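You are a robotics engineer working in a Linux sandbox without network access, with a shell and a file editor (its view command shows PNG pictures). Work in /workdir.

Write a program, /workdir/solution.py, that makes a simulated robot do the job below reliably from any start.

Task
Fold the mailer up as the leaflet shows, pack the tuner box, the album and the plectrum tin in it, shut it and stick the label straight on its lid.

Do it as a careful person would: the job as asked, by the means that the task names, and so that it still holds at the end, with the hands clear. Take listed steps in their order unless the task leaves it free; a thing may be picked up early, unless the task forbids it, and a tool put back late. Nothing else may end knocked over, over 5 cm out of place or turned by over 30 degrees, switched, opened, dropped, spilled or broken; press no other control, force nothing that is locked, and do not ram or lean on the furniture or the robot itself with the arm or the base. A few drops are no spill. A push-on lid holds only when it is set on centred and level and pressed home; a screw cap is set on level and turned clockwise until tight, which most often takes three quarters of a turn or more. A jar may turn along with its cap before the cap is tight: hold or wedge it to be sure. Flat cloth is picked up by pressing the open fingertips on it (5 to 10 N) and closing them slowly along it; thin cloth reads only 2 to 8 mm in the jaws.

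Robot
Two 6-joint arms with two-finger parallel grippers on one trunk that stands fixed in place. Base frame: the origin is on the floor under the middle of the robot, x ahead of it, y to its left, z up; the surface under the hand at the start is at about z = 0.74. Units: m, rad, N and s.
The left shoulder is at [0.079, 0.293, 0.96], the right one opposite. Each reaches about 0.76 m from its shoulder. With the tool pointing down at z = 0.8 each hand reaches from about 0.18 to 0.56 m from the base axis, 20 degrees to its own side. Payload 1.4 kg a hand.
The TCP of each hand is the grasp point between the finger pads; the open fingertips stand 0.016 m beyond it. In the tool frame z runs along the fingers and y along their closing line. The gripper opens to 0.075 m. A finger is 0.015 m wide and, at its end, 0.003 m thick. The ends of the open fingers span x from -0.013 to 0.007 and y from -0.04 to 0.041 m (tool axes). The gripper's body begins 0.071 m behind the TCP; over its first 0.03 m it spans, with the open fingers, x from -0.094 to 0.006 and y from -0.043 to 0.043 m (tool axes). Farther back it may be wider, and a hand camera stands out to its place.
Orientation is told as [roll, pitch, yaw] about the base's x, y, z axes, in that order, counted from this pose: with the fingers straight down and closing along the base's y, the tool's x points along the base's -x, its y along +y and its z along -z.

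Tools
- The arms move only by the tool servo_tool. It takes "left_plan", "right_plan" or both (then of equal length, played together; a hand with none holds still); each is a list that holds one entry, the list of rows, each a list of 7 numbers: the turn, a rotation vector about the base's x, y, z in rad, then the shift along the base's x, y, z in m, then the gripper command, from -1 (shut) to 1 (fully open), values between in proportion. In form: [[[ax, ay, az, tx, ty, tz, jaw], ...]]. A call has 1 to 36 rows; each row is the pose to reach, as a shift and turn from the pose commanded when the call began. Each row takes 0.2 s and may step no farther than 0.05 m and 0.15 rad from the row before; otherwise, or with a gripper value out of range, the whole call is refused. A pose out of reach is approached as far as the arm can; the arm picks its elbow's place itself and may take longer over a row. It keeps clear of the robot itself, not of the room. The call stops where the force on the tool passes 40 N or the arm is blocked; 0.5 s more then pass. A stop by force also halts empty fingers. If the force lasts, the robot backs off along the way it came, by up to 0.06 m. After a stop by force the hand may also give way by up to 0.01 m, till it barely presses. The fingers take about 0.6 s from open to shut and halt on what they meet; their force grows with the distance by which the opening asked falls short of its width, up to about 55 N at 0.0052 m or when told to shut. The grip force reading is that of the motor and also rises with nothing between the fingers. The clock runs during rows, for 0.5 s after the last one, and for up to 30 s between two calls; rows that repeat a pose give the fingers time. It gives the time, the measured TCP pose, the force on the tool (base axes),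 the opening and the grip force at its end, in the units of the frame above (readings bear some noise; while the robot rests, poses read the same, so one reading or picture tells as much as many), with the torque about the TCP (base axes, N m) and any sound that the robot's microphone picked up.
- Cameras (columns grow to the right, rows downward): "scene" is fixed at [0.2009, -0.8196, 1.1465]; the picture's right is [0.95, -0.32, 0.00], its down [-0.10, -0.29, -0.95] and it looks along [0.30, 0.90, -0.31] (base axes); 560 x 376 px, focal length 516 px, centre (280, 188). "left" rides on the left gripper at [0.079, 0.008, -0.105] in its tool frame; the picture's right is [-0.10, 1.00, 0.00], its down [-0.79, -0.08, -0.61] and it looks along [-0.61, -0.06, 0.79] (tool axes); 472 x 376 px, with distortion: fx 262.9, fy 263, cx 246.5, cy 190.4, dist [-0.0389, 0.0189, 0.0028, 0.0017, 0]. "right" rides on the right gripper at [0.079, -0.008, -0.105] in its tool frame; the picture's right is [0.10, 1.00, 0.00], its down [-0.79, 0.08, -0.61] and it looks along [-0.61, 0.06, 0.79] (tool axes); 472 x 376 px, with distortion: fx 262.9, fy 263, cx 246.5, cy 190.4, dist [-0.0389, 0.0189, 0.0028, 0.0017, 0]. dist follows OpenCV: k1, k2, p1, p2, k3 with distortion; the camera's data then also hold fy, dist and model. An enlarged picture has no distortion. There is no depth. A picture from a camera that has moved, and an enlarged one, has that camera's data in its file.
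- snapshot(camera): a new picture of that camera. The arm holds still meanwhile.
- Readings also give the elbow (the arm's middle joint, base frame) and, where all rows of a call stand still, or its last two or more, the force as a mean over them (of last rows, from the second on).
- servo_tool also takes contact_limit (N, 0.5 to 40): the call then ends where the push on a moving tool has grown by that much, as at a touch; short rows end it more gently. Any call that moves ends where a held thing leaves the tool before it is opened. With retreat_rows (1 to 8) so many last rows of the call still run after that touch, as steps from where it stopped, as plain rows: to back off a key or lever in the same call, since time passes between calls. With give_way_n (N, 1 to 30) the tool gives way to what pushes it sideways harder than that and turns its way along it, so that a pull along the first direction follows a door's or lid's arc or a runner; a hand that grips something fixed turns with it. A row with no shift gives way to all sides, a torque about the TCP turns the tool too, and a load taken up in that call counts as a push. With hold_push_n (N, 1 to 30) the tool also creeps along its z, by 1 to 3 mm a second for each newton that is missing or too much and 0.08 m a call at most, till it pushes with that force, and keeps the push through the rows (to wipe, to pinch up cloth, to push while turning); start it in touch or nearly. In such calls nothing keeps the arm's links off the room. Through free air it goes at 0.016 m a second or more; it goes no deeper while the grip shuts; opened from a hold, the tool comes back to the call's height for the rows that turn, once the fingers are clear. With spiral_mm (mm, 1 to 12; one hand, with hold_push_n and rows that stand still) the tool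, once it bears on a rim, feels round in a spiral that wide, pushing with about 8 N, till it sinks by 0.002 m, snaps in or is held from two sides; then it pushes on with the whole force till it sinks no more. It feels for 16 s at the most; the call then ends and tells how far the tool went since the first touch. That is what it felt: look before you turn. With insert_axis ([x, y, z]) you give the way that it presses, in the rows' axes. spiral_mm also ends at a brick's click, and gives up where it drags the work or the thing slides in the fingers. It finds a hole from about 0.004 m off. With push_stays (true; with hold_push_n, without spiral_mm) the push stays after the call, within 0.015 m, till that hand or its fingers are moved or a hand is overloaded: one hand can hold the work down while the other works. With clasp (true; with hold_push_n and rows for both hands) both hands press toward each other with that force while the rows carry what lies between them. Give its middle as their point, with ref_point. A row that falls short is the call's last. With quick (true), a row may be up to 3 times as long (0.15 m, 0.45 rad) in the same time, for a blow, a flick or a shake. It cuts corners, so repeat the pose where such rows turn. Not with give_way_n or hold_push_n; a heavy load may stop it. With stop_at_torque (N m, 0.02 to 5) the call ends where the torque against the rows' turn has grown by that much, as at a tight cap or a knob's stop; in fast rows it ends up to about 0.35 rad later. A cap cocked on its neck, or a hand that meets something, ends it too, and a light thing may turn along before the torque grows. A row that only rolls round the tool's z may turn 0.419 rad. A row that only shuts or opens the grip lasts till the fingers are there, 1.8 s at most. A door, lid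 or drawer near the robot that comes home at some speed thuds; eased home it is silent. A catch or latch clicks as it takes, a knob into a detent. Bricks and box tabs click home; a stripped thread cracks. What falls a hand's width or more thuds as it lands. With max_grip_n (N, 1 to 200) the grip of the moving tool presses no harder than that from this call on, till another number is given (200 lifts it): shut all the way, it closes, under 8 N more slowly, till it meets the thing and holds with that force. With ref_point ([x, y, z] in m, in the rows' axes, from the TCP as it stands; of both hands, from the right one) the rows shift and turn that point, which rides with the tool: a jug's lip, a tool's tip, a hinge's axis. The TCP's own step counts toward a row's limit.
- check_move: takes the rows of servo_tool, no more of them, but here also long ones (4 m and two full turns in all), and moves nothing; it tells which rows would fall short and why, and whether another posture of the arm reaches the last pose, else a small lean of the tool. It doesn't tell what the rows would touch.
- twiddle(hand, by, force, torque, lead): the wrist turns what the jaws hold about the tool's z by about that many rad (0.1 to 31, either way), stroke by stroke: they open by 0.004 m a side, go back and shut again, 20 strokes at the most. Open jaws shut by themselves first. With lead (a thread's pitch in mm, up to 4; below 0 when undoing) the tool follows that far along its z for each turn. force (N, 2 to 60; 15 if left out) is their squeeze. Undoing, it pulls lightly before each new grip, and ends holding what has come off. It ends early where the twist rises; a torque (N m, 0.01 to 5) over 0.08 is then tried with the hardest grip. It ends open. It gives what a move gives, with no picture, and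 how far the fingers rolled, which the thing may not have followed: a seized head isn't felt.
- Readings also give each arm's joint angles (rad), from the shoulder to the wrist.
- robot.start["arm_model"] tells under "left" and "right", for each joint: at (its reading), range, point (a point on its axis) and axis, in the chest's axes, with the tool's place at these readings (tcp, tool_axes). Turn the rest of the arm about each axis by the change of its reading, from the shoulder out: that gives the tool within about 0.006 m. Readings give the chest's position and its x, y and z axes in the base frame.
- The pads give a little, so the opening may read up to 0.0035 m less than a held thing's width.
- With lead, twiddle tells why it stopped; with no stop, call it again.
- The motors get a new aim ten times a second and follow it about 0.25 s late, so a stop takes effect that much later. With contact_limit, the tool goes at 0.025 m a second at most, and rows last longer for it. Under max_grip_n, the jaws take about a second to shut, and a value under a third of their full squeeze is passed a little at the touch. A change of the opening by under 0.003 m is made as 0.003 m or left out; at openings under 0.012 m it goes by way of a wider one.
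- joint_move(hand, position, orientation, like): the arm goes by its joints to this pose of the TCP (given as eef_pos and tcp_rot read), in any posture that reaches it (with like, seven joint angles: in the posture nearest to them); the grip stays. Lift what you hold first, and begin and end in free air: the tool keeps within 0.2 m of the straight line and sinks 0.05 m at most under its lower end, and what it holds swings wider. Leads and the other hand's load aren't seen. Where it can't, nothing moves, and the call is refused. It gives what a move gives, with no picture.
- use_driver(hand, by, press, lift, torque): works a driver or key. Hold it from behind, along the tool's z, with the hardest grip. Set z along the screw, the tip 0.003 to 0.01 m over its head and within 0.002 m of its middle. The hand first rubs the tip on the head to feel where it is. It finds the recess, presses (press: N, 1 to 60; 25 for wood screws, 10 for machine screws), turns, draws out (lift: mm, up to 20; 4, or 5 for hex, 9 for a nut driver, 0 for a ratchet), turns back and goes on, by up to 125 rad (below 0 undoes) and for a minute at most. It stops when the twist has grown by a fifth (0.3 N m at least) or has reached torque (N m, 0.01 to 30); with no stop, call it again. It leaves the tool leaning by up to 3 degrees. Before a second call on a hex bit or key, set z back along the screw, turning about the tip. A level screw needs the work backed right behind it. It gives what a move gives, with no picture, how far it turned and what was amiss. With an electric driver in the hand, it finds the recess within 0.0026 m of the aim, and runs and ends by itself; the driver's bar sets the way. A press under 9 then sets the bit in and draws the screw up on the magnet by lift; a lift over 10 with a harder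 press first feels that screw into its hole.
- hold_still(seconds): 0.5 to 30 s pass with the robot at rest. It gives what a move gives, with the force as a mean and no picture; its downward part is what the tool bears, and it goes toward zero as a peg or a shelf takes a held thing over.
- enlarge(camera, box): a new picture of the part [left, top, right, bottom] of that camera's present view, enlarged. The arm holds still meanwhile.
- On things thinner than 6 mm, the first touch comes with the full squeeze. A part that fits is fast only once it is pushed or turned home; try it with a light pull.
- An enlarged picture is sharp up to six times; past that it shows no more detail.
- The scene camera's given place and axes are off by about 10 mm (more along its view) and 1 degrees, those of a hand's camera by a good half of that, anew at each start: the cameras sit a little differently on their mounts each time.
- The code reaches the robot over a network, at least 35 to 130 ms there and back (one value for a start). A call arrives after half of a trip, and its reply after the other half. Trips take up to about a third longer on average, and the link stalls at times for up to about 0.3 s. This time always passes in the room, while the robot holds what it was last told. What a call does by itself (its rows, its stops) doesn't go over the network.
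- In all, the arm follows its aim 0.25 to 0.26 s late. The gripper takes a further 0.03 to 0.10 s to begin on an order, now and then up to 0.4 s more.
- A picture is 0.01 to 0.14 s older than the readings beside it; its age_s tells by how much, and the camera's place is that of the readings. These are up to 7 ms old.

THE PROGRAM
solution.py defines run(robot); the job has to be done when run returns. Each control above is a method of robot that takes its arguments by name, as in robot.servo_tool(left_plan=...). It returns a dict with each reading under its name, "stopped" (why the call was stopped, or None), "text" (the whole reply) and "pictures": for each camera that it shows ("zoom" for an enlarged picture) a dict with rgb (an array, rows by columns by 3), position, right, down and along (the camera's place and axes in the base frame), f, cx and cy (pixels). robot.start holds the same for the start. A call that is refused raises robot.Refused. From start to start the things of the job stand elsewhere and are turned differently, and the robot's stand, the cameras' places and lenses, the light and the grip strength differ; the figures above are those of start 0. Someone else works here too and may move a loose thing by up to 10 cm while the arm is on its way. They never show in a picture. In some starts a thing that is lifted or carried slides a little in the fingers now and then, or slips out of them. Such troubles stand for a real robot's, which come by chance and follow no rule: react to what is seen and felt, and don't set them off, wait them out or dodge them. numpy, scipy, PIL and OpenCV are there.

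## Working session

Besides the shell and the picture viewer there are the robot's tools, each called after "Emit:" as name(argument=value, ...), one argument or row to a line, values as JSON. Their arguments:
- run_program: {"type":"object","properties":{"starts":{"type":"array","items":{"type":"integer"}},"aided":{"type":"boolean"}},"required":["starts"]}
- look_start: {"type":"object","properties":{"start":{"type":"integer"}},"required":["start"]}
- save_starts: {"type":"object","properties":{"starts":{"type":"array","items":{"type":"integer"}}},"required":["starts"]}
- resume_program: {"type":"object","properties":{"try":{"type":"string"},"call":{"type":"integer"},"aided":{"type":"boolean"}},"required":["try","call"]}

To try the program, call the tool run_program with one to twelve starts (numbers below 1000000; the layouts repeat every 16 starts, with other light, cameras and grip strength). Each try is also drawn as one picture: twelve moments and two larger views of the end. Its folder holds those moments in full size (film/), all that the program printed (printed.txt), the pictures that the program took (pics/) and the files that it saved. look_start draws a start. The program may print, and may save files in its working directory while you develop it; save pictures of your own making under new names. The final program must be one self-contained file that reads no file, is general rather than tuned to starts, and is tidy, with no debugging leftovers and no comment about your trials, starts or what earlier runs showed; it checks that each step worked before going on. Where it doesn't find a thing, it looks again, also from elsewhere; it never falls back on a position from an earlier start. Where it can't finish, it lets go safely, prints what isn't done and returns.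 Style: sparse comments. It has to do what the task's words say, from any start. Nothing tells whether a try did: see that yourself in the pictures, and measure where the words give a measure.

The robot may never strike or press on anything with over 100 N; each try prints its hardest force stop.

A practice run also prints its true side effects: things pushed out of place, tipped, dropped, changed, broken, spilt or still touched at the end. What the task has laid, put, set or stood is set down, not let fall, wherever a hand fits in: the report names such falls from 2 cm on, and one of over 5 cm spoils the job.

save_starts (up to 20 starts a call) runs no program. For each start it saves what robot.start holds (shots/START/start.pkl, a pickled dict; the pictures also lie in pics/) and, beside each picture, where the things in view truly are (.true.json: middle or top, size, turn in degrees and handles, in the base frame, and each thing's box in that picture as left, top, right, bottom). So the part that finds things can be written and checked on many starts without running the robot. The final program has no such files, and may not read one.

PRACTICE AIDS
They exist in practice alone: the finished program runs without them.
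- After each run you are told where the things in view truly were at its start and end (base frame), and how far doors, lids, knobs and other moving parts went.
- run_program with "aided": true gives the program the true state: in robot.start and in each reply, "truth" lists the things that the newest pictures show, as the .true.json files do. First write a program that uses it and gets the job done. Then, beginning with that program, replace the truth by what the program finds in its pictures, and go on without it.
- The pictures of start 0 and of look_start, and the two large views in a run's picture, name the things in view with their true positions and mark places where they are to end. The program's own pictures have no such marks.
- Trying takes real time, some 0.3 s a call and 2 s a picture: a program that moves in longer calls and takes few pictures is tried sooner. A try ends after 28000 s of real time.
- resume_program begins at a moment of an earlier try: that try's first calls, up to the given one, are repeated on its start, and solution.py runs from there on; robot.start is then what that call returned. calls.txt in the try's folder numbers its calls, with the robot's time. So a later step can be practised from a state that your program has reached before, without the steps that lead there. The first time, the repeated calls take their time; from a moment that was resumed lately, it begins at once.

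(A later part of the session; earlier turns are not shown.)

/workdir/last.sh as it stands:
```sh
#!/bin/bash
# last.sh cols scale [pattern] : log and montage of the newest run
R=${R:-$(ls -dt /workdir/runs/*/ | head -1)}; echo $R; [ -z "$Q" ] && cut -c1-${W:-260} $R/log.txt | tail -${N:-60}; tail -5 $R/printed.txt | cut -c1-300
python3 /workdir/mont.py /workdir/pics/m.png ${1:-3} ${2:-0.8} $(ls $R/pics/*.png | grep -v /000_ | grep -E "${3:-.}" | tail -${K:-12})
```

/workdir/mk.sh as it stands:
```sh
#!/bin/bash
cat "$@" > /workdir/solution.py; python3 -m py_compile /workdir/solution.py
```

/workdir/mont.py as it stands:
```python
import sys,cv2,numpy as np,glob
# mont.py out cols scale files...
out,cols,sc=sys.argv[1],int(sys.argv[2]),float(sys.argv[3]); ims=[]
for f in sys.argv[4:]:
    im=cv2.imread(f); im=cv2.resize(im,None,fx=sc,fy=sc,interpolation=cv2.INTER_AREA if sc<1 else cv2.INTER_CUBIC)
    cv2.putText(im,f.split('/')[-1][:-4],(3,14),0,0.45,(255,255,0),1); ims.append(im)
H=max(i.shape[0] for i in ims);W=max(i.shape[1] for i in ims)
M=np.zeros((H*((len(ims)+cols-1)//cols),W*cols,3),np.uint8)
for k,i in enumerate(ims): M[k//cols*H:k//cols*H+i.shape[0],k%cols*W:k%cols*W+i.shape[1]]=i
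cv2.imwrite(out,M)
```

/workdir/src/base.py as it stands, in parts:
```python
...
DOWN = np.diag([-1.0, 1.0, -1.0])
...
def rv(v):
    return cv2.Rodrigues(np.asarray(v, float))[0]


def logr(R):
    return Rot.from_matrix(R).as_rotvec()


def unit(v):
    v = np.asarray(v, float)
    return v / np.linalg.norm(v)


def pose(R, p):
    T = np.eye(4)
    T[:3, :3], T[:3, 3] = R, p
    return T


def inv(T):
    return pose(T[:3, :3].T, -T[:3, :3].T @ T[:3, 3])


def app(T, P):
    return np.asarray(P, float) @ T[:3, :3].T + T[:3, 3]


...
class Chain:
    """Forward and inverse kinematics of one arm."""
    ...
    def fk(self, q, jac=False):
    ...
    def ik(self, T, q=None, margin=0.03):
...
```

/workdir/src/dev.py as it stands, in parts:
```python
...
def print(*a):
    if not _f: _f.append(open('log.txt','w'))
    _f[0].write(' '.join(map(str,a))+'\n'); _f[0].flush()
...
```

```bash
cd /workdir; cat > /tmp/j.py <<'E'
import sys,pickle,glob
sys.path.insert(0,'src')
from base import *
np.set_printoptions(suppress=True,linewidth=200,precision=3)
def rd(r,h): return pose(Rot.from_euler('xyz',r[h+'_tcp_rot']).as_matrix()@DOWN, r[h+'_eef_pos'])
for R in sorted(glob.glob('runs/006*')+glob.glob('runs/007*')):
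  st,mv=pickle.load(open(R+'/moves.pkl','rb'))
  for h in('right','left'):
    ch=Chain(st['arm_model'][h],np.array(st['chest position']))
    E=[];DQ=[];TAU=[];FE=[];qp=None;Cp=None
    for C,r in mv:
        q=np.array(r[h+'_joint angles'])[ch.idx]
        if Cp is not None and not np.allclose(C[h],Cp):
            F,J,_=ch.fk(q,True); M=rd(r,h); FE.append(np.r_[(F-M)[:3,3]*1000,logr(F[:3,:3]@M[:3,:3].T)/D])
            qc,e=ch.ik(C[h]@inv(M)@F,q,0)
            E.append(qc-q);DQ.append(q-qp);TAU.append(J.T@np.r_[r[h+'_ft_force'],r[h+'_wrist_torque']])
        qp=q;Cp=C[h]
    E,DQ,TAU=map(np.array,(E,DQ,TAU)); print(R,h,'fk err',np.abs(FE).max(0))
    for j in range(6):
        p=DQ[:,j]>0.008;n=DQ[:,j]<-0.008
        k=np.polyfit(E[:,j],TAU[:,j],1)
        print('  j',j,'lag+ %.4f±%.4f lag- %.4f±%.4f'%(np.median(E[p,j]),E[p,j].std(),np.median(E[n,j]),E[n,j].std()),'k',k,'res %.3f'%np.std(TAU[:,j]-np.polyval(k,E[:,j])))
    if h=='right' and '0' ==R[-1]: print(np.c_[DQ*1000,E*1000][:24].round().astype(int))
E
python3 /tmp/j.py
```

```text
runs/006_start0 right fk err [0.677 0.676 0.683 0.136 0.177 0.167]
  j 0 lag+ 0.0043±0.0022 lag- -0.0050±0.0022 k [-7.362 -0.101] res 0.298
  j 1 lag+ 0.0254±0.0080 lag- -0.0334±0.0086 k [7.073 0.096] res 0.274
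  j 2 lag+ 0.0157±0.0061 lag- -0.0183±0.0096 k [-44.768  -0.032] res 0.389
  j 3 lag+ 0.0246±0.0093 lag- -0.0250±0.0087 k [17.907  0.047] res 0.491
  j 4 lag+ 0.0195±0.0060 lag- -0.0220±0.0094 k [-0.153  0.039] res 0.085
  j 5 lag+ 0.0173±0.0117 lag- -0.0189±0.0168 k [-1.03   0.001] res 0.079
[[   56   274  -159  -375   295   -30    12    25   -11   -41    26   -14]
 [    0    21   -57    -7     9   -15    11    30   -15    20    17   -12]
 [    6    38   -47    28    23    -2     7    23    -7    13    19     1]
 [   31    19   -63    58    26    10     6    29   -19    21    22    15]
 [  -77  -370   551  -177  -377  1161    -4   -31    16   -24   -18    20]
 [   23     2   -62    39   -14    73     8    23   -23    35   -16    21]
 [    3     0    28   -12     0    51     7     8    17   -36    -9    23]
 [   18     0     1    -6     5    47     6     9     6   -13    16    13]
 [    3   149  -214   -66    -7 -2185     6    22   -15   -22   -22   -41]
 [   -5    57   -48     0    -3   -21    -1    21   -18     0   -11     3]
 [    0    -3    27     0     1    -2    -3   -16     5    -3   -12   -11]
 [   18    -9     0    12     0     0     3   -41    13    24    -6   -12]
 [ -322  -192   272   245  -181  1581    -5   -27    13    18   -22    37]
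 [    6     2     0    -2    -2    48     7     8     4    -4    22    18]
 [   17     0    -9    26    25     3     6    21   -25    32    22    10]
 [   -5     5   -42    66     1    -2    -3    25   -24    23    -1   -11]
 [  190   213  -225  -148   191 -1818     6    -3    10   -21    17   -41]
 [   -5     2     2   -30    -4   -51    -4    23    -5   -23    -8   -20]
 [    5    47   -54    34     2    -3     6    27   -24    36     6    -2]
 [    4     0    17     6    -4     0    10    11    14   -23   -10     7]
 [  -74  -267   471  -445  -134  1253    -2   -33    20   -41    -6    41]
 [    7   -40    58   -45    12    24     8   -30    16   -30    20    -3]
 [   -5   -20    42   -33     0    -7    -9   -29    17   -36    -5   -21]
 [   45    -8     7   -11    47    37     4   -28    12   -16    17    17]]
runs/006_start0 left fk err [0.878 0.682 0.863 0.154 0.18  0.167]
  j 0 lag+ 0.0062±0.0032 lag- -0.0070±0.0037 k [-29.502   0.012] res 0.312
  j 1 lag+ 0.0252±0.0145 lag- -0.0287±0.0143 k [8.645 0.171] res 0.312
  j 2 lag+ 0.0202±0.0039 lag- -0.0221±0.0126 k [-37.59    0.056] res 0.367
  j 3 lag+ 0.0231±0.0090 lag- -0.0184±0.0168 k [15.157  0.115] res 0.510
  j 4 lag+ 0.0218±0.0051 lag- -0.0254±0.0100 k [1.351 0.019] res 0.107
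  j 5 lag+ 0.0155±0.0127 lag- -0.0157±0.0103 k [ 0.108 -0.026] res 0.089
runs/006_start3 right fk err [0.605 0.55  0.865 0.139 0.162 0.14 ]
  j 0 lag+ 0.0060±0.0017 lag- -0.0052±0.0043 k [-1.661 -0.108] res 0.294
  j 1 lag+ 0.0224±0.0079 lag- -0.0344±0.0120 k [8.407 0.123] res 0.311
  j 2 lag+ 0.0189±0.0109 lag- -0.0172±0.0099 k [-44.462   0.183] res 0.359
  j 3 lag+ 0.0215±0.0095 lag- -0.0276±0.0085 k [21.523  0.151] res 0.430
  j 4 lag+ 0.0224±0.0065 lag- -0.0262±0.0100 k [-1.915  0.042] res 0.094
  j 5 lag+ 0.0180±0.0123 lag- -0.0197±0.0152 k [-0.725 -0.011] res 0.089
runs/006_start3 left fk err [0.943 0.664 0.915 0.102 0.156 0.143]
  j 0 lag+ 0.0092±0.0026 lag- -0.0083±0.0023 k [-16.843   0.025] res 0.331
  j 1 lag+ 0.0288±0.0040 lag- -0.0328±0.0198 k [8.121 0.177] res 0.286
  j 2 lag+ 0.0174±0.0112 lag- -0.0258±0.0087 k [-39.32   -0.018] res 0.303
  j 3 lag+ 0.0282±0.0153 lag- -0.0247±0.0171 k [17.82   0.055] res 0.458
  j 4 lag+ 0.0179±0.0100 lag- -0.0189±0.0043 k [0.441 0.012] res 0.118
  j 5 lag+ 0.0206±0.0153 lag- -0.0232±0.0102 k [-1.229  0.006] res 0.082
```

```bash
cd /workdir; cat > /tmp/j2.py <<'E'
import sys,pickle,glob
sys.path.insert(0,'src')
from base import *
np.set_printoptions(suppress=True,linewidth=200,precision=2)
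def rd(r,h): return pose(Rot.from_euler('xyz',r[h+'_tcp_rot']).as_matrix()@DOWN, r[h+'_eef_pos'])
for R in sorted(glob.glob('runs/006*')+glob.glob('runs/005*')):
  st,mv=pickle.load(open(R+'/moves.pkl','rb')) if glob.glob(R+'/moves.pkl') else (None,None)
  if not st: continue
  for h in('right','left'):
    ch=Chain(st['arm_model'][h],np.array(st['chest position']))
    rows=[]
    for C,r in mv:
        q=np.array(r[h+'_joint angles'])[ch.idx]
        F,J,_=ch.fk(q,True); M=rd(r,h); qc,e=ch.ik(C[h]@inv(M)@F,q,0)
        if e<1e-3: rows.append((J,qc-q,np.array(r[h+'_ft_force']),np.array(r[h+'_wrist_torque'])))
    for name,f in (('pos',lambda J:np.linalg.pinv(J[:3].T)),('full',lambda J:np.linalg.inv(J.T)[:3])):
        A=np.vstack([-f(J)*E for J,E,F,T in rows]); b=np.concatenate([F for J,E,F,T in rows])
        k=np.linalg.lstsq(A,b,rcond=None)[0]; print(R,h,name,k,np.std(b),np.std(A@k-b))
    A=np.vstack([-np.linalg.inv(J.T)[3:]*E for J,E,F,T in rows]); b=np.concatenate([T for J,E,F,T in rows])
    k=np.linalg.lstsq(A,b,rcond=None)[0]; print(R,h,'torque',k,np.std(b),np.std(A@k-b))
E
python3 /tmp/j2.py
```

```text
runs/006_start0 right pos [11.59 11.05 54.1  -5.42 -1.58  8.65] 1.3697656711688524 0.8737621112971882
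runs/006_start0 right full [11.72 10.13  5.4   7.13  8.36 -0.21] 1.3697656711688524 0.7651593898919594
runs/006_start0 right torque [-5.04 -0.59 -0.19  1.35  1.78  0.94] 0.03756598790414712 0.024381455293906923
runs/006_start0 left pos [13.17 11.72 50.88  3.22 -9.21  5.77] 1.2807909726193594 0.7832289802454961
runs/006_start0 left full [ 8.89 11.51  7.29  1.24  6.89  0.37] 1.2807909726193594 0.7175073526433167
runs/006_start0 left torque [-2.16 -0.5   0.01  0.76  1.46  0.78] 0.030325288653264847 0.023183219046295684
runs/006_start3 right pos [ 16.39   7.19  46.2   -1.44   4.   -26.46] 1.3647126990690415 0.9581125627790801
runs/006_start3 right full [10.6  13.24  9.89  1.16  0.94  0.18] 1.3647126990690415 0.6595117072712819
runs/006_start3 right torque [-4.66 -0.51 -0.07  1.25  1.7   1.02] 0.037218167941162145 0.023361076388379535
runs/006_start3 left pos [20.6   6.65 65.41  1.13 -3.09 -7.91] 1.366841193279391 0.715815135449412
runs/006_start3 left full [14.14 12.61 10.18 -0.35  4.07  0.36] 1.366841193279391 0.5869098807062806
runs/006_start3 left torque [-2.69  0.25 -0.37  0.83  1.47  1.1 ] 0.035615679486518476 0.02756903877316314
```

```bash
cd /workdir; cat > src/motion.py <<'E'


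SIDES = ("left", "right")
LAG = np.array([0.006, 0.028, 0.019, 0.025, 0.021, 0.020])  # rad a joint trails by friction
KP = np.array([80.0, 80.0, 80.0, 10.0, 10.0, 10.0])  # N m / rad
TIP = 0.016
NO_PUSH = np.zeros(3)


def tool(z, x, p):
    """Fingertip pose at p with the fingers along z and the camera's side toward x."""
    z = unit(z)
    x = unit(np.asarray(x, float) - z * np.dot(x, z))
    return pose(np.c_[x, np.cross(z, x), z], p)


def shift(T, d):
    return pose(T[:3, :3], T[:3, 3] + d)


def blend(A, B, t):
    w = logr(B[:3, :3] @ A[:3, :3].T)
    return pose(rv(w * t) @ A[:3, :3], A[:3, 3] + t * (B[:3, 3] - A[:3, 3]))


def gap(A, B):
    return np.linalg.norm(A[:3, 3] - B[:3, 3]), np.linalg.norm(logr(A[:3, :3] @ B[:3, :3].T))


TO_TIP = pose(np.eye(3), [0, 0, TIP])


class Arm:
    """One arm; all poses are those of the fingertips, as the motors read them."""

    def __init__(self, name, start):
        self.name = name
        self.chain = Chain(start["arm_model"][name], np.array(start["chest position"]))
        self.chain.T0 = self.chain.T0 @ TO_TIP
        self.read(start)
        self.opening = self.width
        self.rebase()

    def read(self, r):
        R = Rot.from_euler("xyz", r[self.name + "_tcp_rot"]).as_matrix() @ DOWN
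        self.at = pose(R, r[self.name + "_eef_pos"]) @ TO_TIP
        self.q = np.array(r[self.name + "_joint angles"])[self.chain.idx]
        self.force = np.array(r[self.name + "_ft_force"])
        self.width = r[self.name + "_width"]

    def rebase(self):
        self.cmd, self.goal, self.q_goal = self.at, self.at, self.q
        self.lead, self.push = np.zeros(6), NO_PUSH

    def command(self, T, push):
        """The command that brings the tips to T, allowing for friction and for the push wanted."""
        q, _ = self.chain.ik(T, self.q_goal)
        self.lead = np.clip(self.lead + (q - self.q_goal) / 0.003, -1, 1)
        self.goal, self.q_goal, self.push = T, q, push
        return self.offset(LAG * self.lead)

    def offset(self, dq):
        F, J, _ = self.chain.fk(self.q_goal, True)
        q = np.clip(self.q_goal + dq + J[:3].T @ self.push / KP, self.chain.lo + 0.01, self.chain.hi - 0.01)
        return self.chain.fk(q) @ inv(F) @ self.goal

    def correction(self):
        J = self.chain.fk(self.q, True)[1]
        miss = np.r_[self.goal[:3, 3] - self.at[:3, 3], logr(self.goal[:3, :3] @ self.at[:3, :3].T)]
        e = np.clip(J.T @ np.linalg.solve(J @ J.T + 1e-4 * np.eye(6), miss), -0.03, 0.03)
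        ahead = self.lead * LAG
        new = np.where(e * ahead > 0, ahead + e, np.sign(e) * LAG * 0.9)
        self.lead = np.where(np.abs(e) > [0.001, 0.0015, 0.0015, 0.004, 0.004, 0.006], new, ahead) / LAG
        return self.offset(LAG * self.lead)


class Way:
    """A waypoint: pose, jaw opening and push on the surroundings; None keeps the last."""

    def __init__(self, T=None, opening=None, push=None, speed=0.03):
        self.T, self.opening, self.push, self.speed = T, opening, push, speed


class Body:
    """Both arms, moved by waypoints."""

    def __init__(self, robot):
        self.robot = robot
        self.arms = {h: Arm(h, robot.start) for h in SIDES}
        self.left, self.right = self.arms["left"], self.arms["right"]
        self.reply = robot.start

    def send(self, rows, **options):
        count = len(next(iter(rows.values())))
        for a in range(0, count, 36):
            plans = {}
            for h, part in rows.items():
                arm, part = self.arms[h], part[a:a + 36]
                C = arm.cmd @ inv(TO_TIP)
                plans[h + "_plan"] = [[
                    [*map(float, logr(T[:3, :3] @ C[:3, :3].T)), *map(float, (T @ inv(TO_TIP) - C)[:3, 3]),
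                     float(np.clip(w / 0.0375 - 1, -1, 1))] for T, w in part]]
                arm.cmd = part[-1][0]
            self.reply = self.robot.servo_tool(**plans, **options)
            for arm in self.arms.values():
                arm.read(self.reply)
            if self.reply["stopped"]:
                for h in rows:
                    self.arms[h].rebase()
                return False
        return True

    def play(self, rows, **options):
        """Sends commands, with rows put in where a step would be too long."""
        last = {h: self.arms[h].cmd for h in rows}
        out = {h: [] for h in rows}
        for i in range(len(next(iter(rows.values())))):
            steps = [gap(last[h] @ inv(TO_TIP), rows[h][i][0] @ inv(TO_TIP)) for h in rows]
            n = int(max(max(d / 0.047, a / 0.14) for d, a in steps)) + 1
            for h in rows:
                T, w = rows[h][i]
                out[h] += [(blend(last[h], T, (k + 1) / n), w) for k in range(n)]
                last[h] = T
        return self.send(out, **options)

    def move(self, ways, hold=0, **options):
        """ways maps arms to waypoints; the arms' n-th waypoints are reached together."""
        ways = {a: w if isinstance(w, list) else [w] for a, w in ways.items()}
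        rows = {a.name: [] for a in ways}
        for i in range(max(map(len, ways.values()))):
            legs, n = {}, 1
            for a, ws in ways.items():
                w = ws[i] if i < len(ws) else Way()
                T = a.goal if w.T is None else w.T
                push = a.push if w.push is None else np.asarray(w.push, float)
                d, ang = gap(a.goal, T)
                n = max(n, int(np.ceil(max(d / w.speed, ang / 0.12, np.linalg.norm(push - a.push) / 3) - 1e-6)))
                a.opening = a.opening if w.opening is None else w.opening
                legs[a] = (a.goal, T, a.push, push)
            for a, (A, B, f, g) in legs.items():
                for t in np.arange(1, n + 1) / n:
                    rows[a.name].append((a.command(blend(A, B, t), f + t * (g - f)), a.opening))
        for h in rows:
            rows[h] += rows[h][-1:] * hold
        return self.play(rows, **options)

    def settle(self, *arms, tol=0.0012, tries=3):
        for _ in range(tries):
            off = [a for a in arms if gap(a.at, a.goal)[0] > tol]
            if not off:
                break
            self.play({a.name: [(a.correction(), a.opening)] for a in off})
E
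cat > src/dev.py <<'E'


import pickle
np.set_printoptions(suppress=True,linewidth=200)
_f=[]; LOG=[]
def log(*a):
    if not _f: _f.append(open('log.txt','w'))
    _f[0].write(' '.join(map(str,a))+'\n'); _f[0].flush()
def mshow(b,M,a,tag=''):
    f=lambda T:(app(inv(M),T[:3,3])*1000).round(1)
    log(tag,a.name[0],'goal',f(a.goal),'at',f(a.at),'cmd',f(a.cmd).round(),'rot',(M[:3,:3].T@logr(a.at[:3,:3]@a.goal[:3,:3].T)/D).round(1),'F',(M[:3,:3].T@a.force).round(1),'w',a.width,b.reply['stopped'] or '',*[l for l in b.reply['text'].split('\n') if any(k in l.lower() for k in('sound','heard','click','thud'))])
def snap(b,cam,box=None,tag=''):
    r=b.robot.snapshot(camera=cam) if box is None else b.robot.enlarge(camera=cam,box=list(box))
    LOG.append(dict(tag=tag,cam=cam,box=box,r=dict(b.reply,pictures=None),pic=r['pictures'],truth=r.get('truth')))
    pickle.dump(LOG[-1],open('shot%03d.pkl'%len(LOG),'wb'))
    if r.get('truth'): log('   ',tag,{''.join(w[0] if w!='wing' else 'g' for w in t['name'].split()[1:]):t['now'] for t in r['truth'] if abs(t.get('now',0))>0.5},[(t['centre'],t['yaw'],t['tilt']) for t in r['truth'] if t['name']=='mailer'])
    return r
_c=[]
def zoom(b,P,w=0.2,tag=''):
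    if not _c: _c.append(b.robot.start['pictures'].get('scene') or b.robot.snapshot(camera='scene')['pictures']['scene'])
    c=_c[0]
    Q=np.array([c['right'],c['down'],c['along']])@(np.array(P)-c['position']); x,y=Q[:2]/Q[2]*c['f']+[c['cx'],c['cy']]
    a=min(w/Q[2]*c['f']/2,279); e=a*376/560
    x=np.clip(x,a,560-a);y=np.clip(y,e,376-e)
    return snap(b,'scene',[int(x-a),int(y-e),int(x+a),int(y+e)],tag)
E
cat > exp/e5.py <<'E'
def run(robot):
    b=Body(robot); L,Rr=b.left,b.right
    M=pose(rv(Z*-9.1*D),[0.388,-0.068,0.74]); R=M[:3,:3]
    fl=lambda p:M@tool([0,-0.6,-1],[-0.3,1,0],p); fr=lambda p:M@tool([0.25,0.1,-1],-Y,p)
    b.move({L:[Way(fl([0.04,0.09,0.12]),0),Way(fl([0.04,0.07,0.02]))],Rr:[Way(fr([-0.12,-0.08,0.12]),0),Way(fr([-0.138,-0.05,0.015]))]}); mshow(b,M,L); mshow(b,M,Rr)
    for i in range(2): b.settle(L,Rr,tries=1); mshow(b,M,L); mshow(b,M,Rr)
    b.move({L:[Way(fl([0.04,0.07,0.0]),speed=0.005),Way(push=-10*Z)],Rr:[Way(fr([-0.138,-0.05,0.001]),speed=0.004),Way(push=-1*Z)]}); mshow(b,M,L); mshow(b,M,Rr)
    b.move({Rr:[Way(fr([-0.128,-0.05,0.001]),speed=0.003)]}); mshow(b,M,Rr)
    b.move({Rr:[Way(push=R@[5,0,-0.5])]}); mshow(b,M,Rr)
    P=app(M,[-0.08,-0.05,0.03])
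    zoom(b,P,0.18)
    for a in (3,6,10,20,35,60,90):
        r=0.063 if a<30 else 0.05
        b.move({Rr:[Way(fr([-0.0665-r*np.cos(a*D),-0.05,0.001+r*np.sin(a*D)]),push=R@[5,0,0] if a<30 else NO_PUSH,speed=0.005)]}); mshow(b,M,Rr,a)
        if a in(6,20,60,90): zoom(b,P,0.18)
    b.move({Rr:[Way(fr([-0.135,-0.05,0.05]),speed=0.01)]},hold=5); zoom(b,P,0.18)
    for u,z in((-0.04,0.045),(-0.02,0.025)):
        b.move({Rr:[Way(fr([-0.07,-0.05,0.05]),speed=0.01),Way(fr([u,-0.05,z]),speed=0.01)]}); mshow(b,M,Rr); zoom(b,P,0.18)
        b.move({Rr:[Way(fr([-0.07,-0.05,0.06]),speed=0.01),Way(fr([-0.135,-0.05,0.05]),speed=0.01)]},hold=5); zoom(b,P,0.18)
    robot.hold_still(seconds=20); snap(b,'scene')
E
./mk.sh src/base.py src/motion.py src/dev.py exp/e5.py
```

```text
(no output)
```

Emit:
run_program(
  starts=[0],
  aided=true,
)

```text
start 0: the program ran to its end; ended at 57 s after 30 calls; force stops 0; side effects: ml box is still touched; picture: runs/007_start0/film.png
truly, at the start (base frame, m): mailer middle [0.388, -0.068, 0.741], turned -99.0 degrees; tuner box middle [0.375, 0.299, 0.749], turned -35.0 degrees; mailer inside top [0.392, -0.069, 0.743], turned -99.0 degrees; album middle [0.529, 0.209, 0.748], turned -82.0 degrees; plectrum tin middle [0.264, 0.238, 0.748], turned -91.0 degrees; label middle [0.512, -0.298, 0.815], turned -105.0 degrees; mailer front wall middle [0.292, -0.053, 0.741], turned to 0.0 degrees (shut 90.0, open 0.0); mailer left inner wall middle [0.421, 0.139, 0.742], turned to 0.0 degrees (shut 90.0, open 0.0); mailer left wall top middle [0.416, 0.105, 0.742], turned to 0.0 degrees (shut 90.0, open 0.0); mailer right front ear middle [0.272, -0.186, 0.741], turned to 0.0 degrees (shut 90.0, open 0.0); mailer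 left front ear middle [0.314, 0.08, 0.742], turned to 0.0 degrees (shut 90.0, open 0.0); mailer left outer wall middle [0.41, 0.07, 0.741], turned to 0.0 degrees (shut 90.0, open 0.0); mailer right outer wall middle [0.366, -0.206, 0.742], turned to 0.0 degrees (shut 90.0, open 0.0); mailer right wall top middle [0.361, -0.241, 0.742], turned to 0.0 degrees (shut 90.0, open 0.0); mailer right inner wall middle [0.356, -0.275, 0.742], turned to 0.0 degrees (shut 90.0, open 0.0); mailer back wall middle [0.485, -0.083, 0.741], turned to 0.0 degrees (shut 90.0, open 0.0)
truly, at the end (base frame, m): mailer middle [0.388, -0.068, 0.741], turned -99.0 degrees; tuner box middle [0.375, 0.299, 0.749], turned -35.0 degrees; mailer inside top [0.392, -0.069, 0.743], turned -99.0 degrees; album middle [0.529, 0.209, 0.748], turned -82.0 degrees; plectrum tin middle [0.264, 0.238, 0.748], turned -91.0 degrees; label middle [0.512, -0.298, 0.815], turned -105.0 degrees; mailer left outer wall middle [0.41, 0.07, 0.741], turned to 0.0 degrees (shut 90.0, open 0.0); mailer left back ear middle [0.505, 0.05, 0.741], turned to 0.0 degrees (shut 90.0, open 0.0); mailer left wall top middle [0.416, 0.105, 0.742], turned to -0.0 degrees (shut 90.0, open 0.0); mailer front wall middle [0.292, -0.053, 0.742], turned to 0.0 degrees (shut 90.0, open 0.0); mailer left inner wall middle [0.421, 0.139, 0.742], turned to -0.0 degrees (shut 90.0, open 0.0); mailer back wall middle [0.485, -0.083, 0.741], turned to 0.0 degrees (shut 90.0, open 0.0); mailer right front ear middle [0.272, -0.186, 0.742], turned to -0.0 degrees (shut 90.0, open 0.0); mailer left front ear middle [0.314, 0.08, 0.741], turned to 0.0 degrees (shut 90.0, open 0.0); mailer left lid wing middle [0.601, 0.021, 0.741],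 turned to 0.0 degrees (shut 90.0, open 0.0); mailer right outer wall middle [0.366, -0.206, 0.742], turned to -0.0 degrees (shut 90.0, open 0.0)
truly, parts that move: mailer front wall turns from 90 (shut) to 0 (open) degrees: 0 at the start, 0 to 0 on the way, 0 at the end; mailer left inner wall turns from 90 (shut) to 0 (open) degrees: 0 at the start, 0 to 0 on the way, -0 at the end; mailer left wall top turns from 90 (shut) to 0 (open) degrees: 0 at the start, 0 to 0 on the way, -0 at the end; mailer right front ear turns from 90 (shut) to 0 (open) degrees: 0 at the start, 0 to 0 on the way, -0 at the end; mailer left front ear turns from 90 (shut) to 0 (open) degrees: 0 at the start, 0 to 0 on the way, 0 at the end; mailer left outer wall turns from 90 (shut) to 0 (open) degrees: 0 at the start, 0 to 0 on the way, 0 at the end; mailer right outer wall turns from 90 (shut) to 0 (open) degrees: 0 at the start, 0 to 0 on the way, -0 at the end; mailer right wall top turns from 90 (shut) to 0 (open) degrees: 0 at the start, 0 to 0 on the way, -0 at the end
```

```bash
cd /workdir; ./last.sh 4 0.7
```

```text
/workdir/runs/007_start0/
 l goal [40. 70. 20.] at [36.  79.8 41. ] cmd [33. 73.  2.] rot [1.  1.3 0.7] F [-0.2  0.3  1.1] w 0.0 
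 r goal [-138.  -50.   15.] at [-137.3  -67.3   39.3] cmd [-140.  -58.    6.] rot [-1.9  1.2 -0.2] F [0.2 0.7 1.5] w 0.0 
 l goal [40. 70. 20.] at [31.8 72.6 27. ] cmd [ 22.  64. -13.] rot [ 0.8  1.4 -0.2] F [ 0.3 -0.2  0.9] w 0.0 
 r goal [-138.  -50.   15.] at [-141.3  -61.    33.8] cmd [-147.  -56.   -2.] rot [-1.   0.2 -0.1] F [ 0.1 -0.3  1.1] w 0.0 
 l goal [40. 70. 20.] at [40.6 73.4 21.2] cmd [49. 65. -8.] rot [-0.   0.3  0.4] F [-4.   1.1  0.8] w 0.0 
 r goal [-138.  -50.   15.] at [-140.   -56.3   27.5] cmd [-140.  -37.   -3.] rot [-0.9 -0.  -0.3] F [ 0.6 -0.9  0.8] w 0.0 
 l goal [40. 70.  0.] at [25.2 80.8  4.4] cmd [  6.  94. -51.] rot [1.3 3.  0.4] F [1.3 0.  7.1] w 0.0 
 r goal [-138.  -50.    1.] at [-138.7  -65.8   24.1] cmd [-142.  -60.   -9.] rot [-1.6  0.3 -1.1] F [0.2 0.2 1. ] w 0.0 
 r goal [-128.  -50.    1.] at [-125.   -60.6   27.4] cmd [-127.  -43.   -5.] rot [-0.5  0.7  0.3] F [-0.8 -2.5  0.6] w 0.0 
 r goal [-128.  -50.    1.] at [-108.3  -51.4   32.7] cmd [-102.  -34.    4.] rot [ 1.1 -2.4  0.2] F [-1.2 -0.4  0.3] w 0.0 
     {} [([0.388, -0.068, 0.741], -99.0, 0)]
3 r goal [-129.4  -50.     4.3] at [-103.3  -43.9   43.9] cmd [-106.  -33.   22.] rot [ 2.4 -3.9  0.2] F [ 0.5  0.3 -1.4] w 0.0 
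6 r goal [-129.2  -50.     7.6] at [-103.4  -45.    46.4] cmd [-105.  -33.   26.] rot [ 1.9 -3.7  0. ] F [ 0.2  1.1 -2. ] w 0.0 
     {} [([0.388, -0.068, 0.741], -99.0, 0)]
10 r goal [-128.5  -50.    11.9] at [-102.5  -43.9   50.8] cmd [-103.  -34.   30.] rot [ 2.4 -4.   0.1] F [ 0.5 -0.3 -2. ] w 0.0 
20 r goal [-125.7  -50.    22.5] at [-100.8  -44.7   59.7] cmd [-99. -34.  42.] rot [ 2.2 -4.  -0.1] F [-0.   0.2 -1.6] w 0.0 
     {} [([0.388, -0.068, 0.741], -99.0, 0)]
35 r goal [-107.5  -50.    29.7] at [-101.1  -55.3   61.5] cmd [-105.  -43.   40.] rot [ 0.4 -0.2  0.1] F [-0.2 -0.1 -1.3] w 0.0 
60 r goal [-91.5 -50.   44.3] at [-86.1 -56.2  73.9] cmd [-89. -44.  55.] rot [0.2 0.1 0. ] F [-1.  -0.2 -2.1] w 0.0 
     {} [([0.388, -0.068, 0.741], -99.0, 0)]
90 r goal [-66.5 -50.   51. ] at [-62.5 -59.2  78.8] cmd [-69. -52.  45.] rot [-0.5  0.5  0.2] F [-1.6 -1.7  0.4] w 0.0 
     {} [([0.388, -0.068, 0.741], -99.0, 0)]
     {} [([0.388, -0.068, 0.741], -99.0, 0)]
 r goal [-40. -50.  45.] at [-36.6 -59.5  73.4] cmd [-35. -42.  40.] rot [-0.2  0.6  0.2] F [-1.9 -1.   0.8] w 0.0 
     {} [([0.388, -0.068, 0.741], -99.0, 0)]
     {} [([0.388, -0.068, 0.741], -99.0, 0)]
 r goal [-20. -50.  25.] at [-15.6 -60.4  51.4] cmd [-14. -42.  20.] rot [-0.4  0.5  0.1] F [-2.1 -1.4  0.9] w 0.0 
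     {} [([0.388, -0.068, 0.741], -99.0, 0)]
     {} [([0.388, -0.068, 0.741], -99.0, 0)]
     {} [([0.388, -0.068, 0.741], -99.0, 0)]
```

View /workdir/pics/m.png

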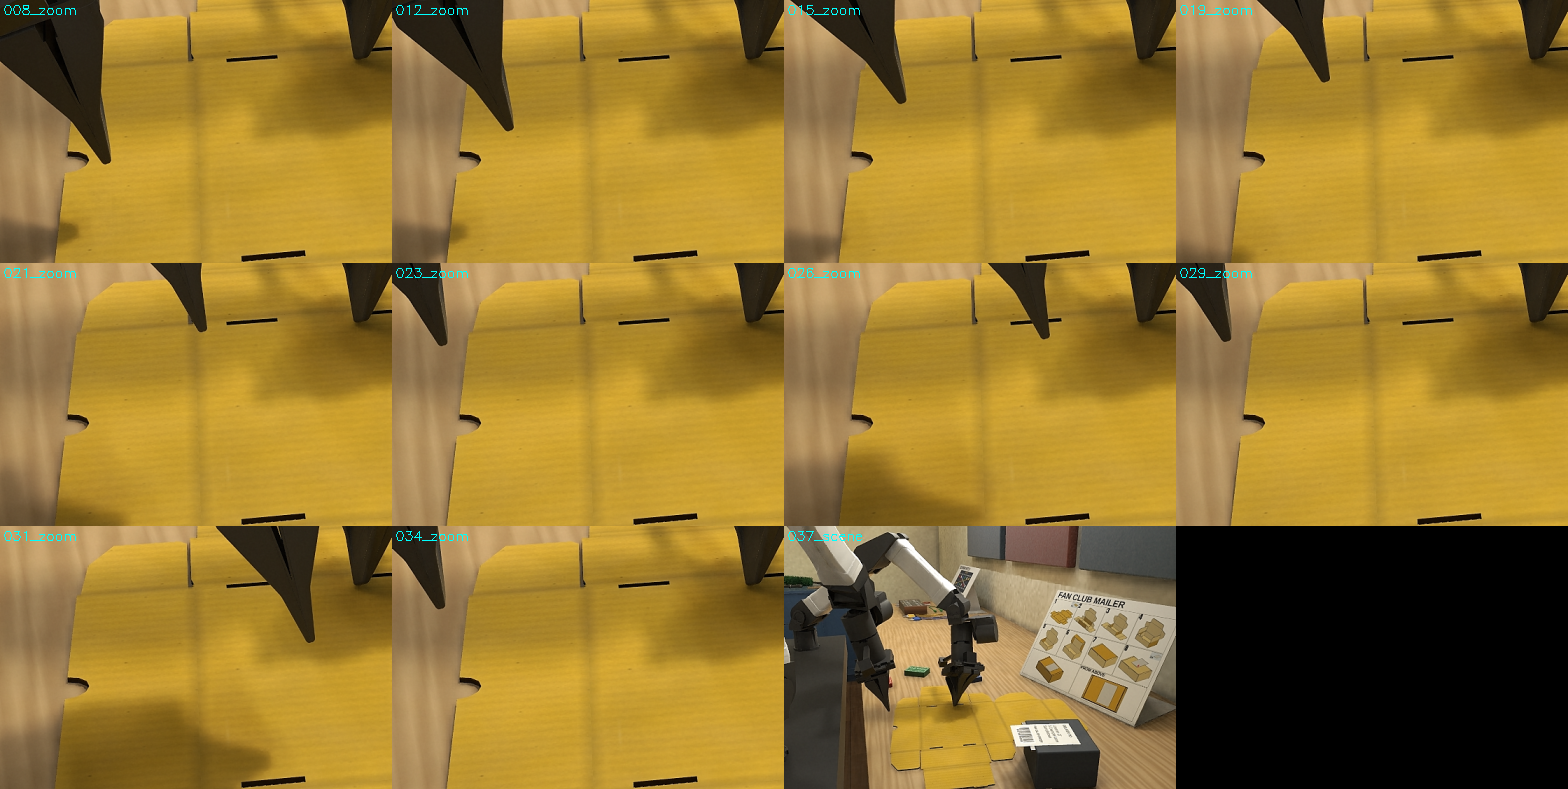

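```bash
cd /workdir; cat > exp/e6.py <<'E'
def chk(b,**tg):
    pl={}
    for h,T in tg.items():
        C=b.arms[h].cmd@inv(TO_TIP)
        pl[h+'_plan']=[[[*map(float,logr(T[:3,:3]@C[:3,:3].T)),*map(float,(T@inv(TO_TIP)-C)[:3,3]),-1.0]]]
    return b.robot.check_move(**pl)['text']
def run(robot):
    b=Body(robot); L,Rr=b.left,b.right
    M=pose(rv(Z*-9.1*D),[0.388,-0.068,0.74]); R=M[:3,:3]
    fl=lambda p:M@tool([0,-0.6,-1],[-0.3,1,0],p); fr=lambda p:M@tool([0.25,0.1,-1],-Y,p)
    b.move({L:[Way(fl([0.04,0.09,0.12]),0)],Rr:[Way(fr([-0.12,-0.08,0.12]),0)]}); mshow(b,M,L); mshow(b,M,Rr)
    log(chk(b,right=fr([-0.138,-0.05,0.015])))
    log(chk(b,left=fl([0.04,0.07,0.02])))
    b.move({L:[Way(fl([0.04,0.07,0.02]))],Rr:[Way(fr([-0.138,-0.05,0.015]))]}); mshow(b,M,L); mshow(b,M,Rr)
    log(b.reply['text'])
    b.move({L:[Way(tool(-Z,Y,[0.35,0.3,0.9]))],Rr:[Way(tool(-Z,-Y,[0.3,-0.1,0.9]))]})
    for z in (0.745,0.82):
      for x in (0.24,0.22,0.2,0.18):
        log(x,z,chk(b,right=tool(-Z,-Y,[x,-0.1,z])))
E
./mk.sh src/base.py src/motion.py src/dev.py exp/e6.py
```

```text
(no output)
```

Emit:
run_program(
  starts=[0],
)

```text
start 0: the program ran to its end; ended at 9 s after 13 calls; force stops 0; side effects: none; picture: runs/008_start0/film.png
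truly, at the start (base frame, m): mailer middle [0.388, -0.068, 0.741], turned -99.0 degrees; tuner box middle [0.375, 0.299, 0.749], turned -35.0 degrees; mailer inside top [0.392, -0.069, 0.743], turned -99.0 degrees; album middle [0.529, 0.209, 0.748], turned -82.0 degrees; plectrum tin middle [0.264, 0.238, 0.748], turned -91.0 degrees; label middle [0.512, -0.298, 0.815], turned -105.0 degrees; mailer front wall middle [0.292, -0.053, 0.741], turned to 0.0 degrees (shut 90.0, open 0.0); mailer left inner wall middle [0.421, 0.139, 0.742], turned to 0.0 degrees (shut 90.0, open 0.0); mailer left wall top middle [0.416, 0.105, 0.742], turned to 0.0 degrees (shut 90.0, open 0.0); mailer right front ear middle [0.272, -0.186, 0.741], turned to 0.0 degrees (shut 90.0, open 0.0); mailer left front ear middle [0.314, 0.08, 0.742], turned to 0.0 degrees (shut 90.0, open 0.0); mailer left outer wall middle [0.41, 0.07, 0.741], turned to 0.0 degrees (shut 90.0, open 0.0); mailer right outer wall middle [0.366, -0.206, 0.742], turned to 0.0 degrees (shut 90.0, open 0.0); mailer right wall top middle [0.361, -0.241, 0.742], turned to 0.0 degrees (shut 90.0, open 0.0); mailer right inner wall middle [0.356, -0.275, 0.742], turned to 0.0 degrees (shut 90.0, open 0.0); mailer back wall middle [0.485, -0.083, 0.741], turned to 0.0 degrees (shut 90.0, open 0.0)
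truly, at the end (base frame, m): mailer middle [0.388, -0.067, 0.742], turned -99.0 degrees; tuner box middle [0.375, 0.299, 0.749], turned -35.0 degrees; mailer inside top [0.392, -0.068, 0.743], turned -99.0 degrees; album middle [0.529, 0.209, 0.748], turned -82.0 degrees; plectrum tin middle [0.264, 0.238, 0.748], turned -91.0 degrees; label middle [0.512, -0.298, 0.815], turned -105.0 degrees; mailer front wall middle [0.291, -0.052, 0.742], turned to 0.0 degrees (shut 90.0, open 0.0); mailer right front ear middle [0.271, -0.186, 0.742], turned to 0.0 degrees (shut 90.0, open 0.0); mailer right outer wall middle [0.366, -0.206, 0.742], turned to 0.0 degrees (shut 90.0, open 0.0); mailer right wall top middle [0.361, -0.24, 0.742], turned to -0.0 degrees (shut 90.0, open 0.0); mailer left inner wall middle [0.42, 0.139, 0.742], turned to 0.0 degrees (shut 90.0, open 0.0); mailer left front ear middle [0.313, 0.081, 0.742], turned to 0.0 degrees (shut 90.0, open 0.0); mailer back wall middle [0.485, -0.083, 0.742], turned to -0.0 degrees (shut 90.0, open 0.0); mailer right inner wall middle [0.355, -0.274, 0.742], turned to -0.0 degrees (shut 90.0, open 0.0); mailer right back ear middle [0.462, -0.216, 0.742], turned to 0.0 degrees (shut 90.0, open 0.0); mailer left outer wall middle [0.409, 0.071, 0.742], turned to 0.0 degrees (shut 90.0, open 0.0)
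truly, parts that move: mailer front wall turns from 90 (shut) to 0 (open) degrees: 0 at the start, 0 to 0 on the way, 0 at the end; mailer left inner wall turns from 90 (shut) to 0 (open) degrees: 0 at the start, 0 to 0 on the way, 0 at the end; mailer left wall top turns from 90 (shut) to 0 (open) degrees: 0 at the start, 0 to 0 on the way, 0 at the end; mailer right front ear turns from 90 (shut) to 0 (open) degrees: 0 at the start, 0 to 0 on the way, 0 at the end; mailer left front ear turns from 90 (shut) to 0 (open) degrees: 0 at the start, 0 to 0 on the way, 0 at the end; mailer left outer wall turns from 90 (shut) to 0 (open) degrees: 0 at the start, 0 to 0 on the way, 0 at the end; mailer right outer wall turns from 90 (shut) to 0 (open) degrees: 0 at the start, 0 to 0 on the way, 0 at the end; mailer right wall top turns from 90 (shut) to 0 (open) degrees: 0 at the start, 0 to 0 on the way, -0 at the end
```

```bash
cd /workdir; cat $(ls -dt runs/*/ | head -1)/log.txt
```

```text
 l goal [ 40.  90. 120.] at [ 39.3  92.4 118.4] cmd [ 35.  86. 113.] rot [0.6 0.6 0.7] F [-3.9  1.2 -0.4] w 0.0 
 r goal [-120.  -80.  120.] at [-122.9  -83.8  119.6] cmd [-116.  -79.  124.] rot [-0.5  0.6 -0.8] F [0.9 2.5 0.5] w 0.0 
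every row is in reach
every row is in reach
 l goal [40. 70. 20.] at [38.2 69.9 18.3] cmd [33. 73.  2.] rot [0.4 1.  0.3] F [ 0.5 -0.2  0.8] w 0.0 
 r goal [-138.  -50.   15.] at [-143.1  -57.9   12.6] cmd [-140.  -58.    6.] rot [-2.1  0.9 -0.1] F [ 0.2 -0.1  0.7] w 0.0 
time_s: 4.9
left_eef_pos: [0.4383, 0.003, 0.7721]
left_tcp_rot: [-0.211, -0.494, -1.33]
left_ft_force: [0.5, -0.3, 0.8]
left_wrist_torque: [-0.01, 0.04, -0.02]
left_width: 0.0
left_grip_force: 41.3
left_joint angles: [0.559, 0.932, 0.0, 1.325, 0.672, 1.077, -0.773]
left_elbow: [0.2569, 0.1769, 1.1172]
right_eef_pos: [0.2338, -0.1029, 0.7682]
right_tcp_rot: [-0.23, -0.057, 1.433]
right_ft_force: [0.2, -0.1, 0.7]
right_wrist_torque: [-0.04, 0.07, 0.03]
right_width: 0.0
right_grip_force: 41.0
right_joint angles: [1.033, 0.36, 0.0, 2.375, 0.262, 1.761, -0.407]
right_elbow: [0.118, -0.2029, 1.2069]
left joints allow a turn about the tool's z of: [1.222, -2.967]
right joints allow a turn about the tool's z of: [0.175, -0.175]
chest position: [-0.0001, 0.0, 0.96]
chest axes: [[1.0, 0.0, 0.0], [0.0, 1.0, 0.0], [0.0, 0.0, 1.0]]
0.24 0.745 every row is in reach
0.22 0.745 every row is in reach
0.2 0.745 right hand would fall short: row 1 (row 1: the arm would meet the robot's body; short by 0.013 m and 0.0 rad; no clear posture reaches the last pose from here; it does with the tool turned by [-0.192, 0.192, 0.0] rad about the base axes)
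0.18 0.745 right hand would fall short: row 1 (row 1: the arm would meet the robot's body; short by 0.037 m and 0.0 rad; no clear posture reaches the last pose from here; it does with the tool turned by [0.0, 0.524, 0.0] rad about the base axes)
0.24 0.82 every row is in reach
0.22 0.82 every row is in reach
0.2 0.82 every row is in reach
0.18 0.82 every row is in reach
```

```bash
cd /workdir; cat > exp/e6.py <<'E'
def run(robot):
    b=Body(robot); L,Rr=b.left,b.right
    M=pose(rv(Z*-9.1*D),[0.388,-0.068,0.74]); R=M[:3,:3]
    fl=lambda p:M@tool([0,-0.6,-1],[-0.3,1,0],p); fr=lambda p:M@tool([0.25,0.1,-1],-Y,p)
    st=robot.servo_tool
    class W:
        def servo_tool(s,**k):
            log(np.array(k['right_plan'][0]).round(3)[-7:],len(k['right_plan'][0])); log(robot.check_move(**k)['text']); return st(**k)
    b.robot=W()
    b.move({L:[Way(fl([0.04,0.09,0.12]),0),Way(fl([0.04,0.07,0.02]))],Rr:[Way(fr([-0.12,-0.08,0.12]),0),Way(fr([-0.138,-0.05,0.015]))]}); mshow(b,M,L); mshow(b,M,Rr)
    log(b.reply['text'])
    b.move({L:Way(),Rr:Way()},hold=5);mshow(b,M,L); mshow(b,M,Rr)
E
./mk.sh src/base.py src/motion.py src/dev.py exp/e6.py
```

```text
(no output)
```

Emit:
run_program(
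  starts=[0],
  aided=true,
)

```text
start 0: the program ran to its end; ended at 6 s after 4 calls; force stops 0; side effects: none; picture: runs/009_start0/film.png
truly, at the start (base frame, m): mailer middle [0.388, -0.068, 0.741], turned -99.0 degrees; tuner box middle [0.375, 0.299, 0.749], turned -35.0 degrees; mailer inside top [0.392, -0.069, 0.743], turned -99.0 degrees; album middle [0.529, 0.209, 0.748], turned -82.0 degrees; plectrum tin middle [0.264, 0.238, 0.748], turned -91.0 degrees; label middle [0.512, -0.298, 0.815], turned -105.0 degrees; mailer front wall middle [0.292, -0.053, 0.741], turned to 0.0 degrees (shut 90.0, open 0.0); mailer left inner wall middle [0.421, 0.139, 0.742], turned to 0.0 degrees (shut 90.0, open 0.0); mailer left wall top middle [0.416, 0.105, 0.742], turned to 0.0 degrees (shut 90.0, open 0.0); mailer right front ear middle [0.272, -0.186, 0.741], turned to 0.0 degrees (shut 90.0, open 0.0); mailer left front ear middle [0.314, 0.08, 0.742], turned to 0.0 degrees (shut 90.0, open 0.0); mailer left outer wall middle [0.41, 0.07, 0.741], turned to 0.0 degrees (shut 90.0, open 0.0); mailer right outer wall middle [0.366, -0.206, 0.742], turned to 0.0 degrees (shut 90.0, open 0.0); mailer right wall top middle [0.361, -0.241, 0.742], turned to 0.0 degrees (shut 90.0, open 0.0); mailer right inner wall middle [0.356, -0.275, 0.742], turned to 0.0 degrees (shut 90.0, open 0.0); mailer back wall middle [0.485, -0.083, 0.741], turned to 0.0 degrees (shut 90.0, open 0.0)
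truly, at the end (base frame, m): mailer middle [0.388, -0.068, 0.741], turned -99.0 degrees; tuner box middle [0.375, 0.299, 0.749], turned -35.0 degrees; mailer inside top [0.392, -0.069, 0.743], turned -99.0 degrees; album middle [0.529, 0.209, 0.748], turned -82.0 degrees; plectrum tin middle [0.264, 0.238, 0.748], turned -91.0 degrees; label middle [0.512, -0.298, 0.815], turned -105.0 degrees; mailer left outer wall middle [0.41, 0.07, 0.741], turned to 0.0 degrees (shut 90.0, open 0.0); mailer left back ear middle [0.505, 0.05, 0.741], turned to 0.0 degrees (shut 90.0, open 0.0); mailer front wall middle [0.292, -0.053, 0.741], turned to 0.0 degrees (shut 90.0, open 0.0); mailer right front ear middle [0.272, -0.186, 0.741], turned to 0.0 degrees (shut 90.0, open 0.0); mailer left wall top middle [0.416, 0.105, 0.742], turned to 0.0 degrees (shut 90.0, open 0.0); mailer back wall middle [0.485, -0.083, 0.741], turned to 0.0 degrees (shut 90.0, open 0.0); mailer left inner wall middle [0.421, 0.139, 0.742], turned to 0.0 degrees (shut 90.0, open 0.0); mailer left front ear middle [0.314, 0.08, 0.742], turned to 0.0 degrees (shut 90.0, open 0.0); mailer right outer wall middle [0.366, -0.206, 0.742], turned to 0.0 degrees (shut 90.0, open 0.0); mailer left lid wing middle [0.601, 0.021, 0.741], turned to 0.0 degrees (shut 90.0, open 0.0)
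truly, parts that move: mailer front wall turns from 90 (shut) to 0 (open) degrees: 0 at the start, 0 to 0 on the way, 0 at the end; mailer left inner wall turns from 90 (shut) to 0 (open) degrees: 0 at the start, 0 to 0 on the way, 0 at the end; mailer left wall top turns from 90 (shut) to 0 (open) degrees: 0 at the start, 0 to 0 on the way, 0 at the end; mailer right front ear turns from 90 (shut) to 0 (open) degrees: 0 at the start, 0 to 0 on the way, 0 at the end; mailer left front ear turns from 90 (shut) to 0 (open) degrees: 0 at the start, 0 to 0 on the way, 0 at the end; mailer left outer wall turns from 90 (shut) to 0 (open) degrees: 0 at the start, 0 to 0 on the way, 0 at the end; mailer right outer wall turns from 90 (shut) to 0 (open) degrees: 0 at the start, 0 to 0 on the way, 0 at the end; mailer right wall top turns from 90 (shut) to 0 (open) degrees: 0 at the start, 0 to 0 on the way, 0 at the end
```

```bash
cd /workdir; cat $(ls -dt runs/*/ | head -1)/log.txt
```

```text
[[-0.146 -0.259  1.199 -0.05  -0.017 -0.064 -1.   ]
 [-0.159 -0.278  1.305 -0.054 -0.018 -0.07  -1.   ]
 [-0.173 -0.298  1.412 -0.059 -0.02  -0.076 -1.   ]
 [-0.18  -0.241  1.381 -0.067 -0.016 -0.115 -1.   ]
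 [-0.181 -0.242  1.381 -0.071 -0.009 -0.141 -1.   ]
 [-0.181 -0.243  1.381 -0.075 -0.002 -0.167 -1.   ]
 [-0.182 -0.244  1.381 -0.079  0.005 -0.193 -1.   ]] 18
right hand would fall short: row 17, 18 (row 17: the arm would meet the robot's body; short by 0.02 m and 0.0 rad; no clear posture reaches the last pose from here; it does with the tool turned by [-0.157, 0.209, -0.035] rad about the base axes)
 l goal [40. 70. 20.] at [37.  79.1 41.3] cmd [33. 73.  2.] rot [1.1 1.3 0.7] F [-0.   0.2  1.2] w 0.0 
 r goal [-138.  -50.   15.] at [-136.8  -67.5   39.3] cmd [-140.  -58.    6.] rot [-1.9  0.8 -0.3] F [0.2 0.7 1.6] w 0.0 
time_s: 4.1
left_eef_pos: [0.4385, 0.0121, 0.7952]
left_tcp_rot: [-0.211, -0.48, -1.323]
left_ft_force: [0.0, 0.2, 1.2]
left_wrist_torque: [-0.02, 0.03, 0.01]
left_width: 0.0
left_grip_force: 41.3
left_joint angles: [0.545, 0.881, 0.0, 1.319, 0.742, 1.086, -0.782]
left_elbow: [0.2511, 0.184, 1.128]
right_eef_pos: [0.2385, -0.1134, 0.7948]
right_tcp_rot: [-0.232, -0.061, 1.43]
right_ft_force: [0.3, 0.7, 1.6]
right_wrist_torque: [-0.01, 0.11, 0.05]
right_width: 0.0
right_grip_force: 40.8
right_joint angles: [0.998, 0.248, 0.0, 2.381, 0.361, 1.756, -0.438]
right_elbow: [0.106, -0.229, 1.216]
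right hand out of reach, approached as far as the arm can: row 17 (row 17: the arm would meet the robot's body; short by 0.005 m and 0.0 rad)
left joints allow a turn about the tool's z of: [1.222, -2.967]
right joints allow a turn about the tool's z of: [2.618, -0.175]
chest position: [-0.0001, 0.0, 0.96]
chest axes: [[1.0, 0.0, 0.0], [0.0, 1.0, 0.0], [0.0, 0.0, 1.0]]
[[ 0.  0.  0.  0.  0.  0. -1.]
 [ 0. -0.  0.  0.  0.  0. -1.]
 [ 0. -0.  0.  0.  0.  0. -1.]
 [ 0. -0.  0.  0.  0.  0. -1.]
 [ 0. -0.  0.  0.  0.  0. -1.]
 [ 0. -0.  0.  0.  0.  0. -1.]] 6
every row is in reach
 l goal [40. 70. 20.] at [40.5 77.3 41.1] cmd [33. 73.  2.] rot [0.8 0.4 0.7] F [ 0.6 -0.2  1.1] w 0.0 
 r goal [-138.  -50.   15.] at [-134.7  -62.7   39.2] cmd [-140.  -58.    6.] rot [-0.9  0.2 -0.5] F [ 0.1 -0.3  1. ] w 0.0 
```

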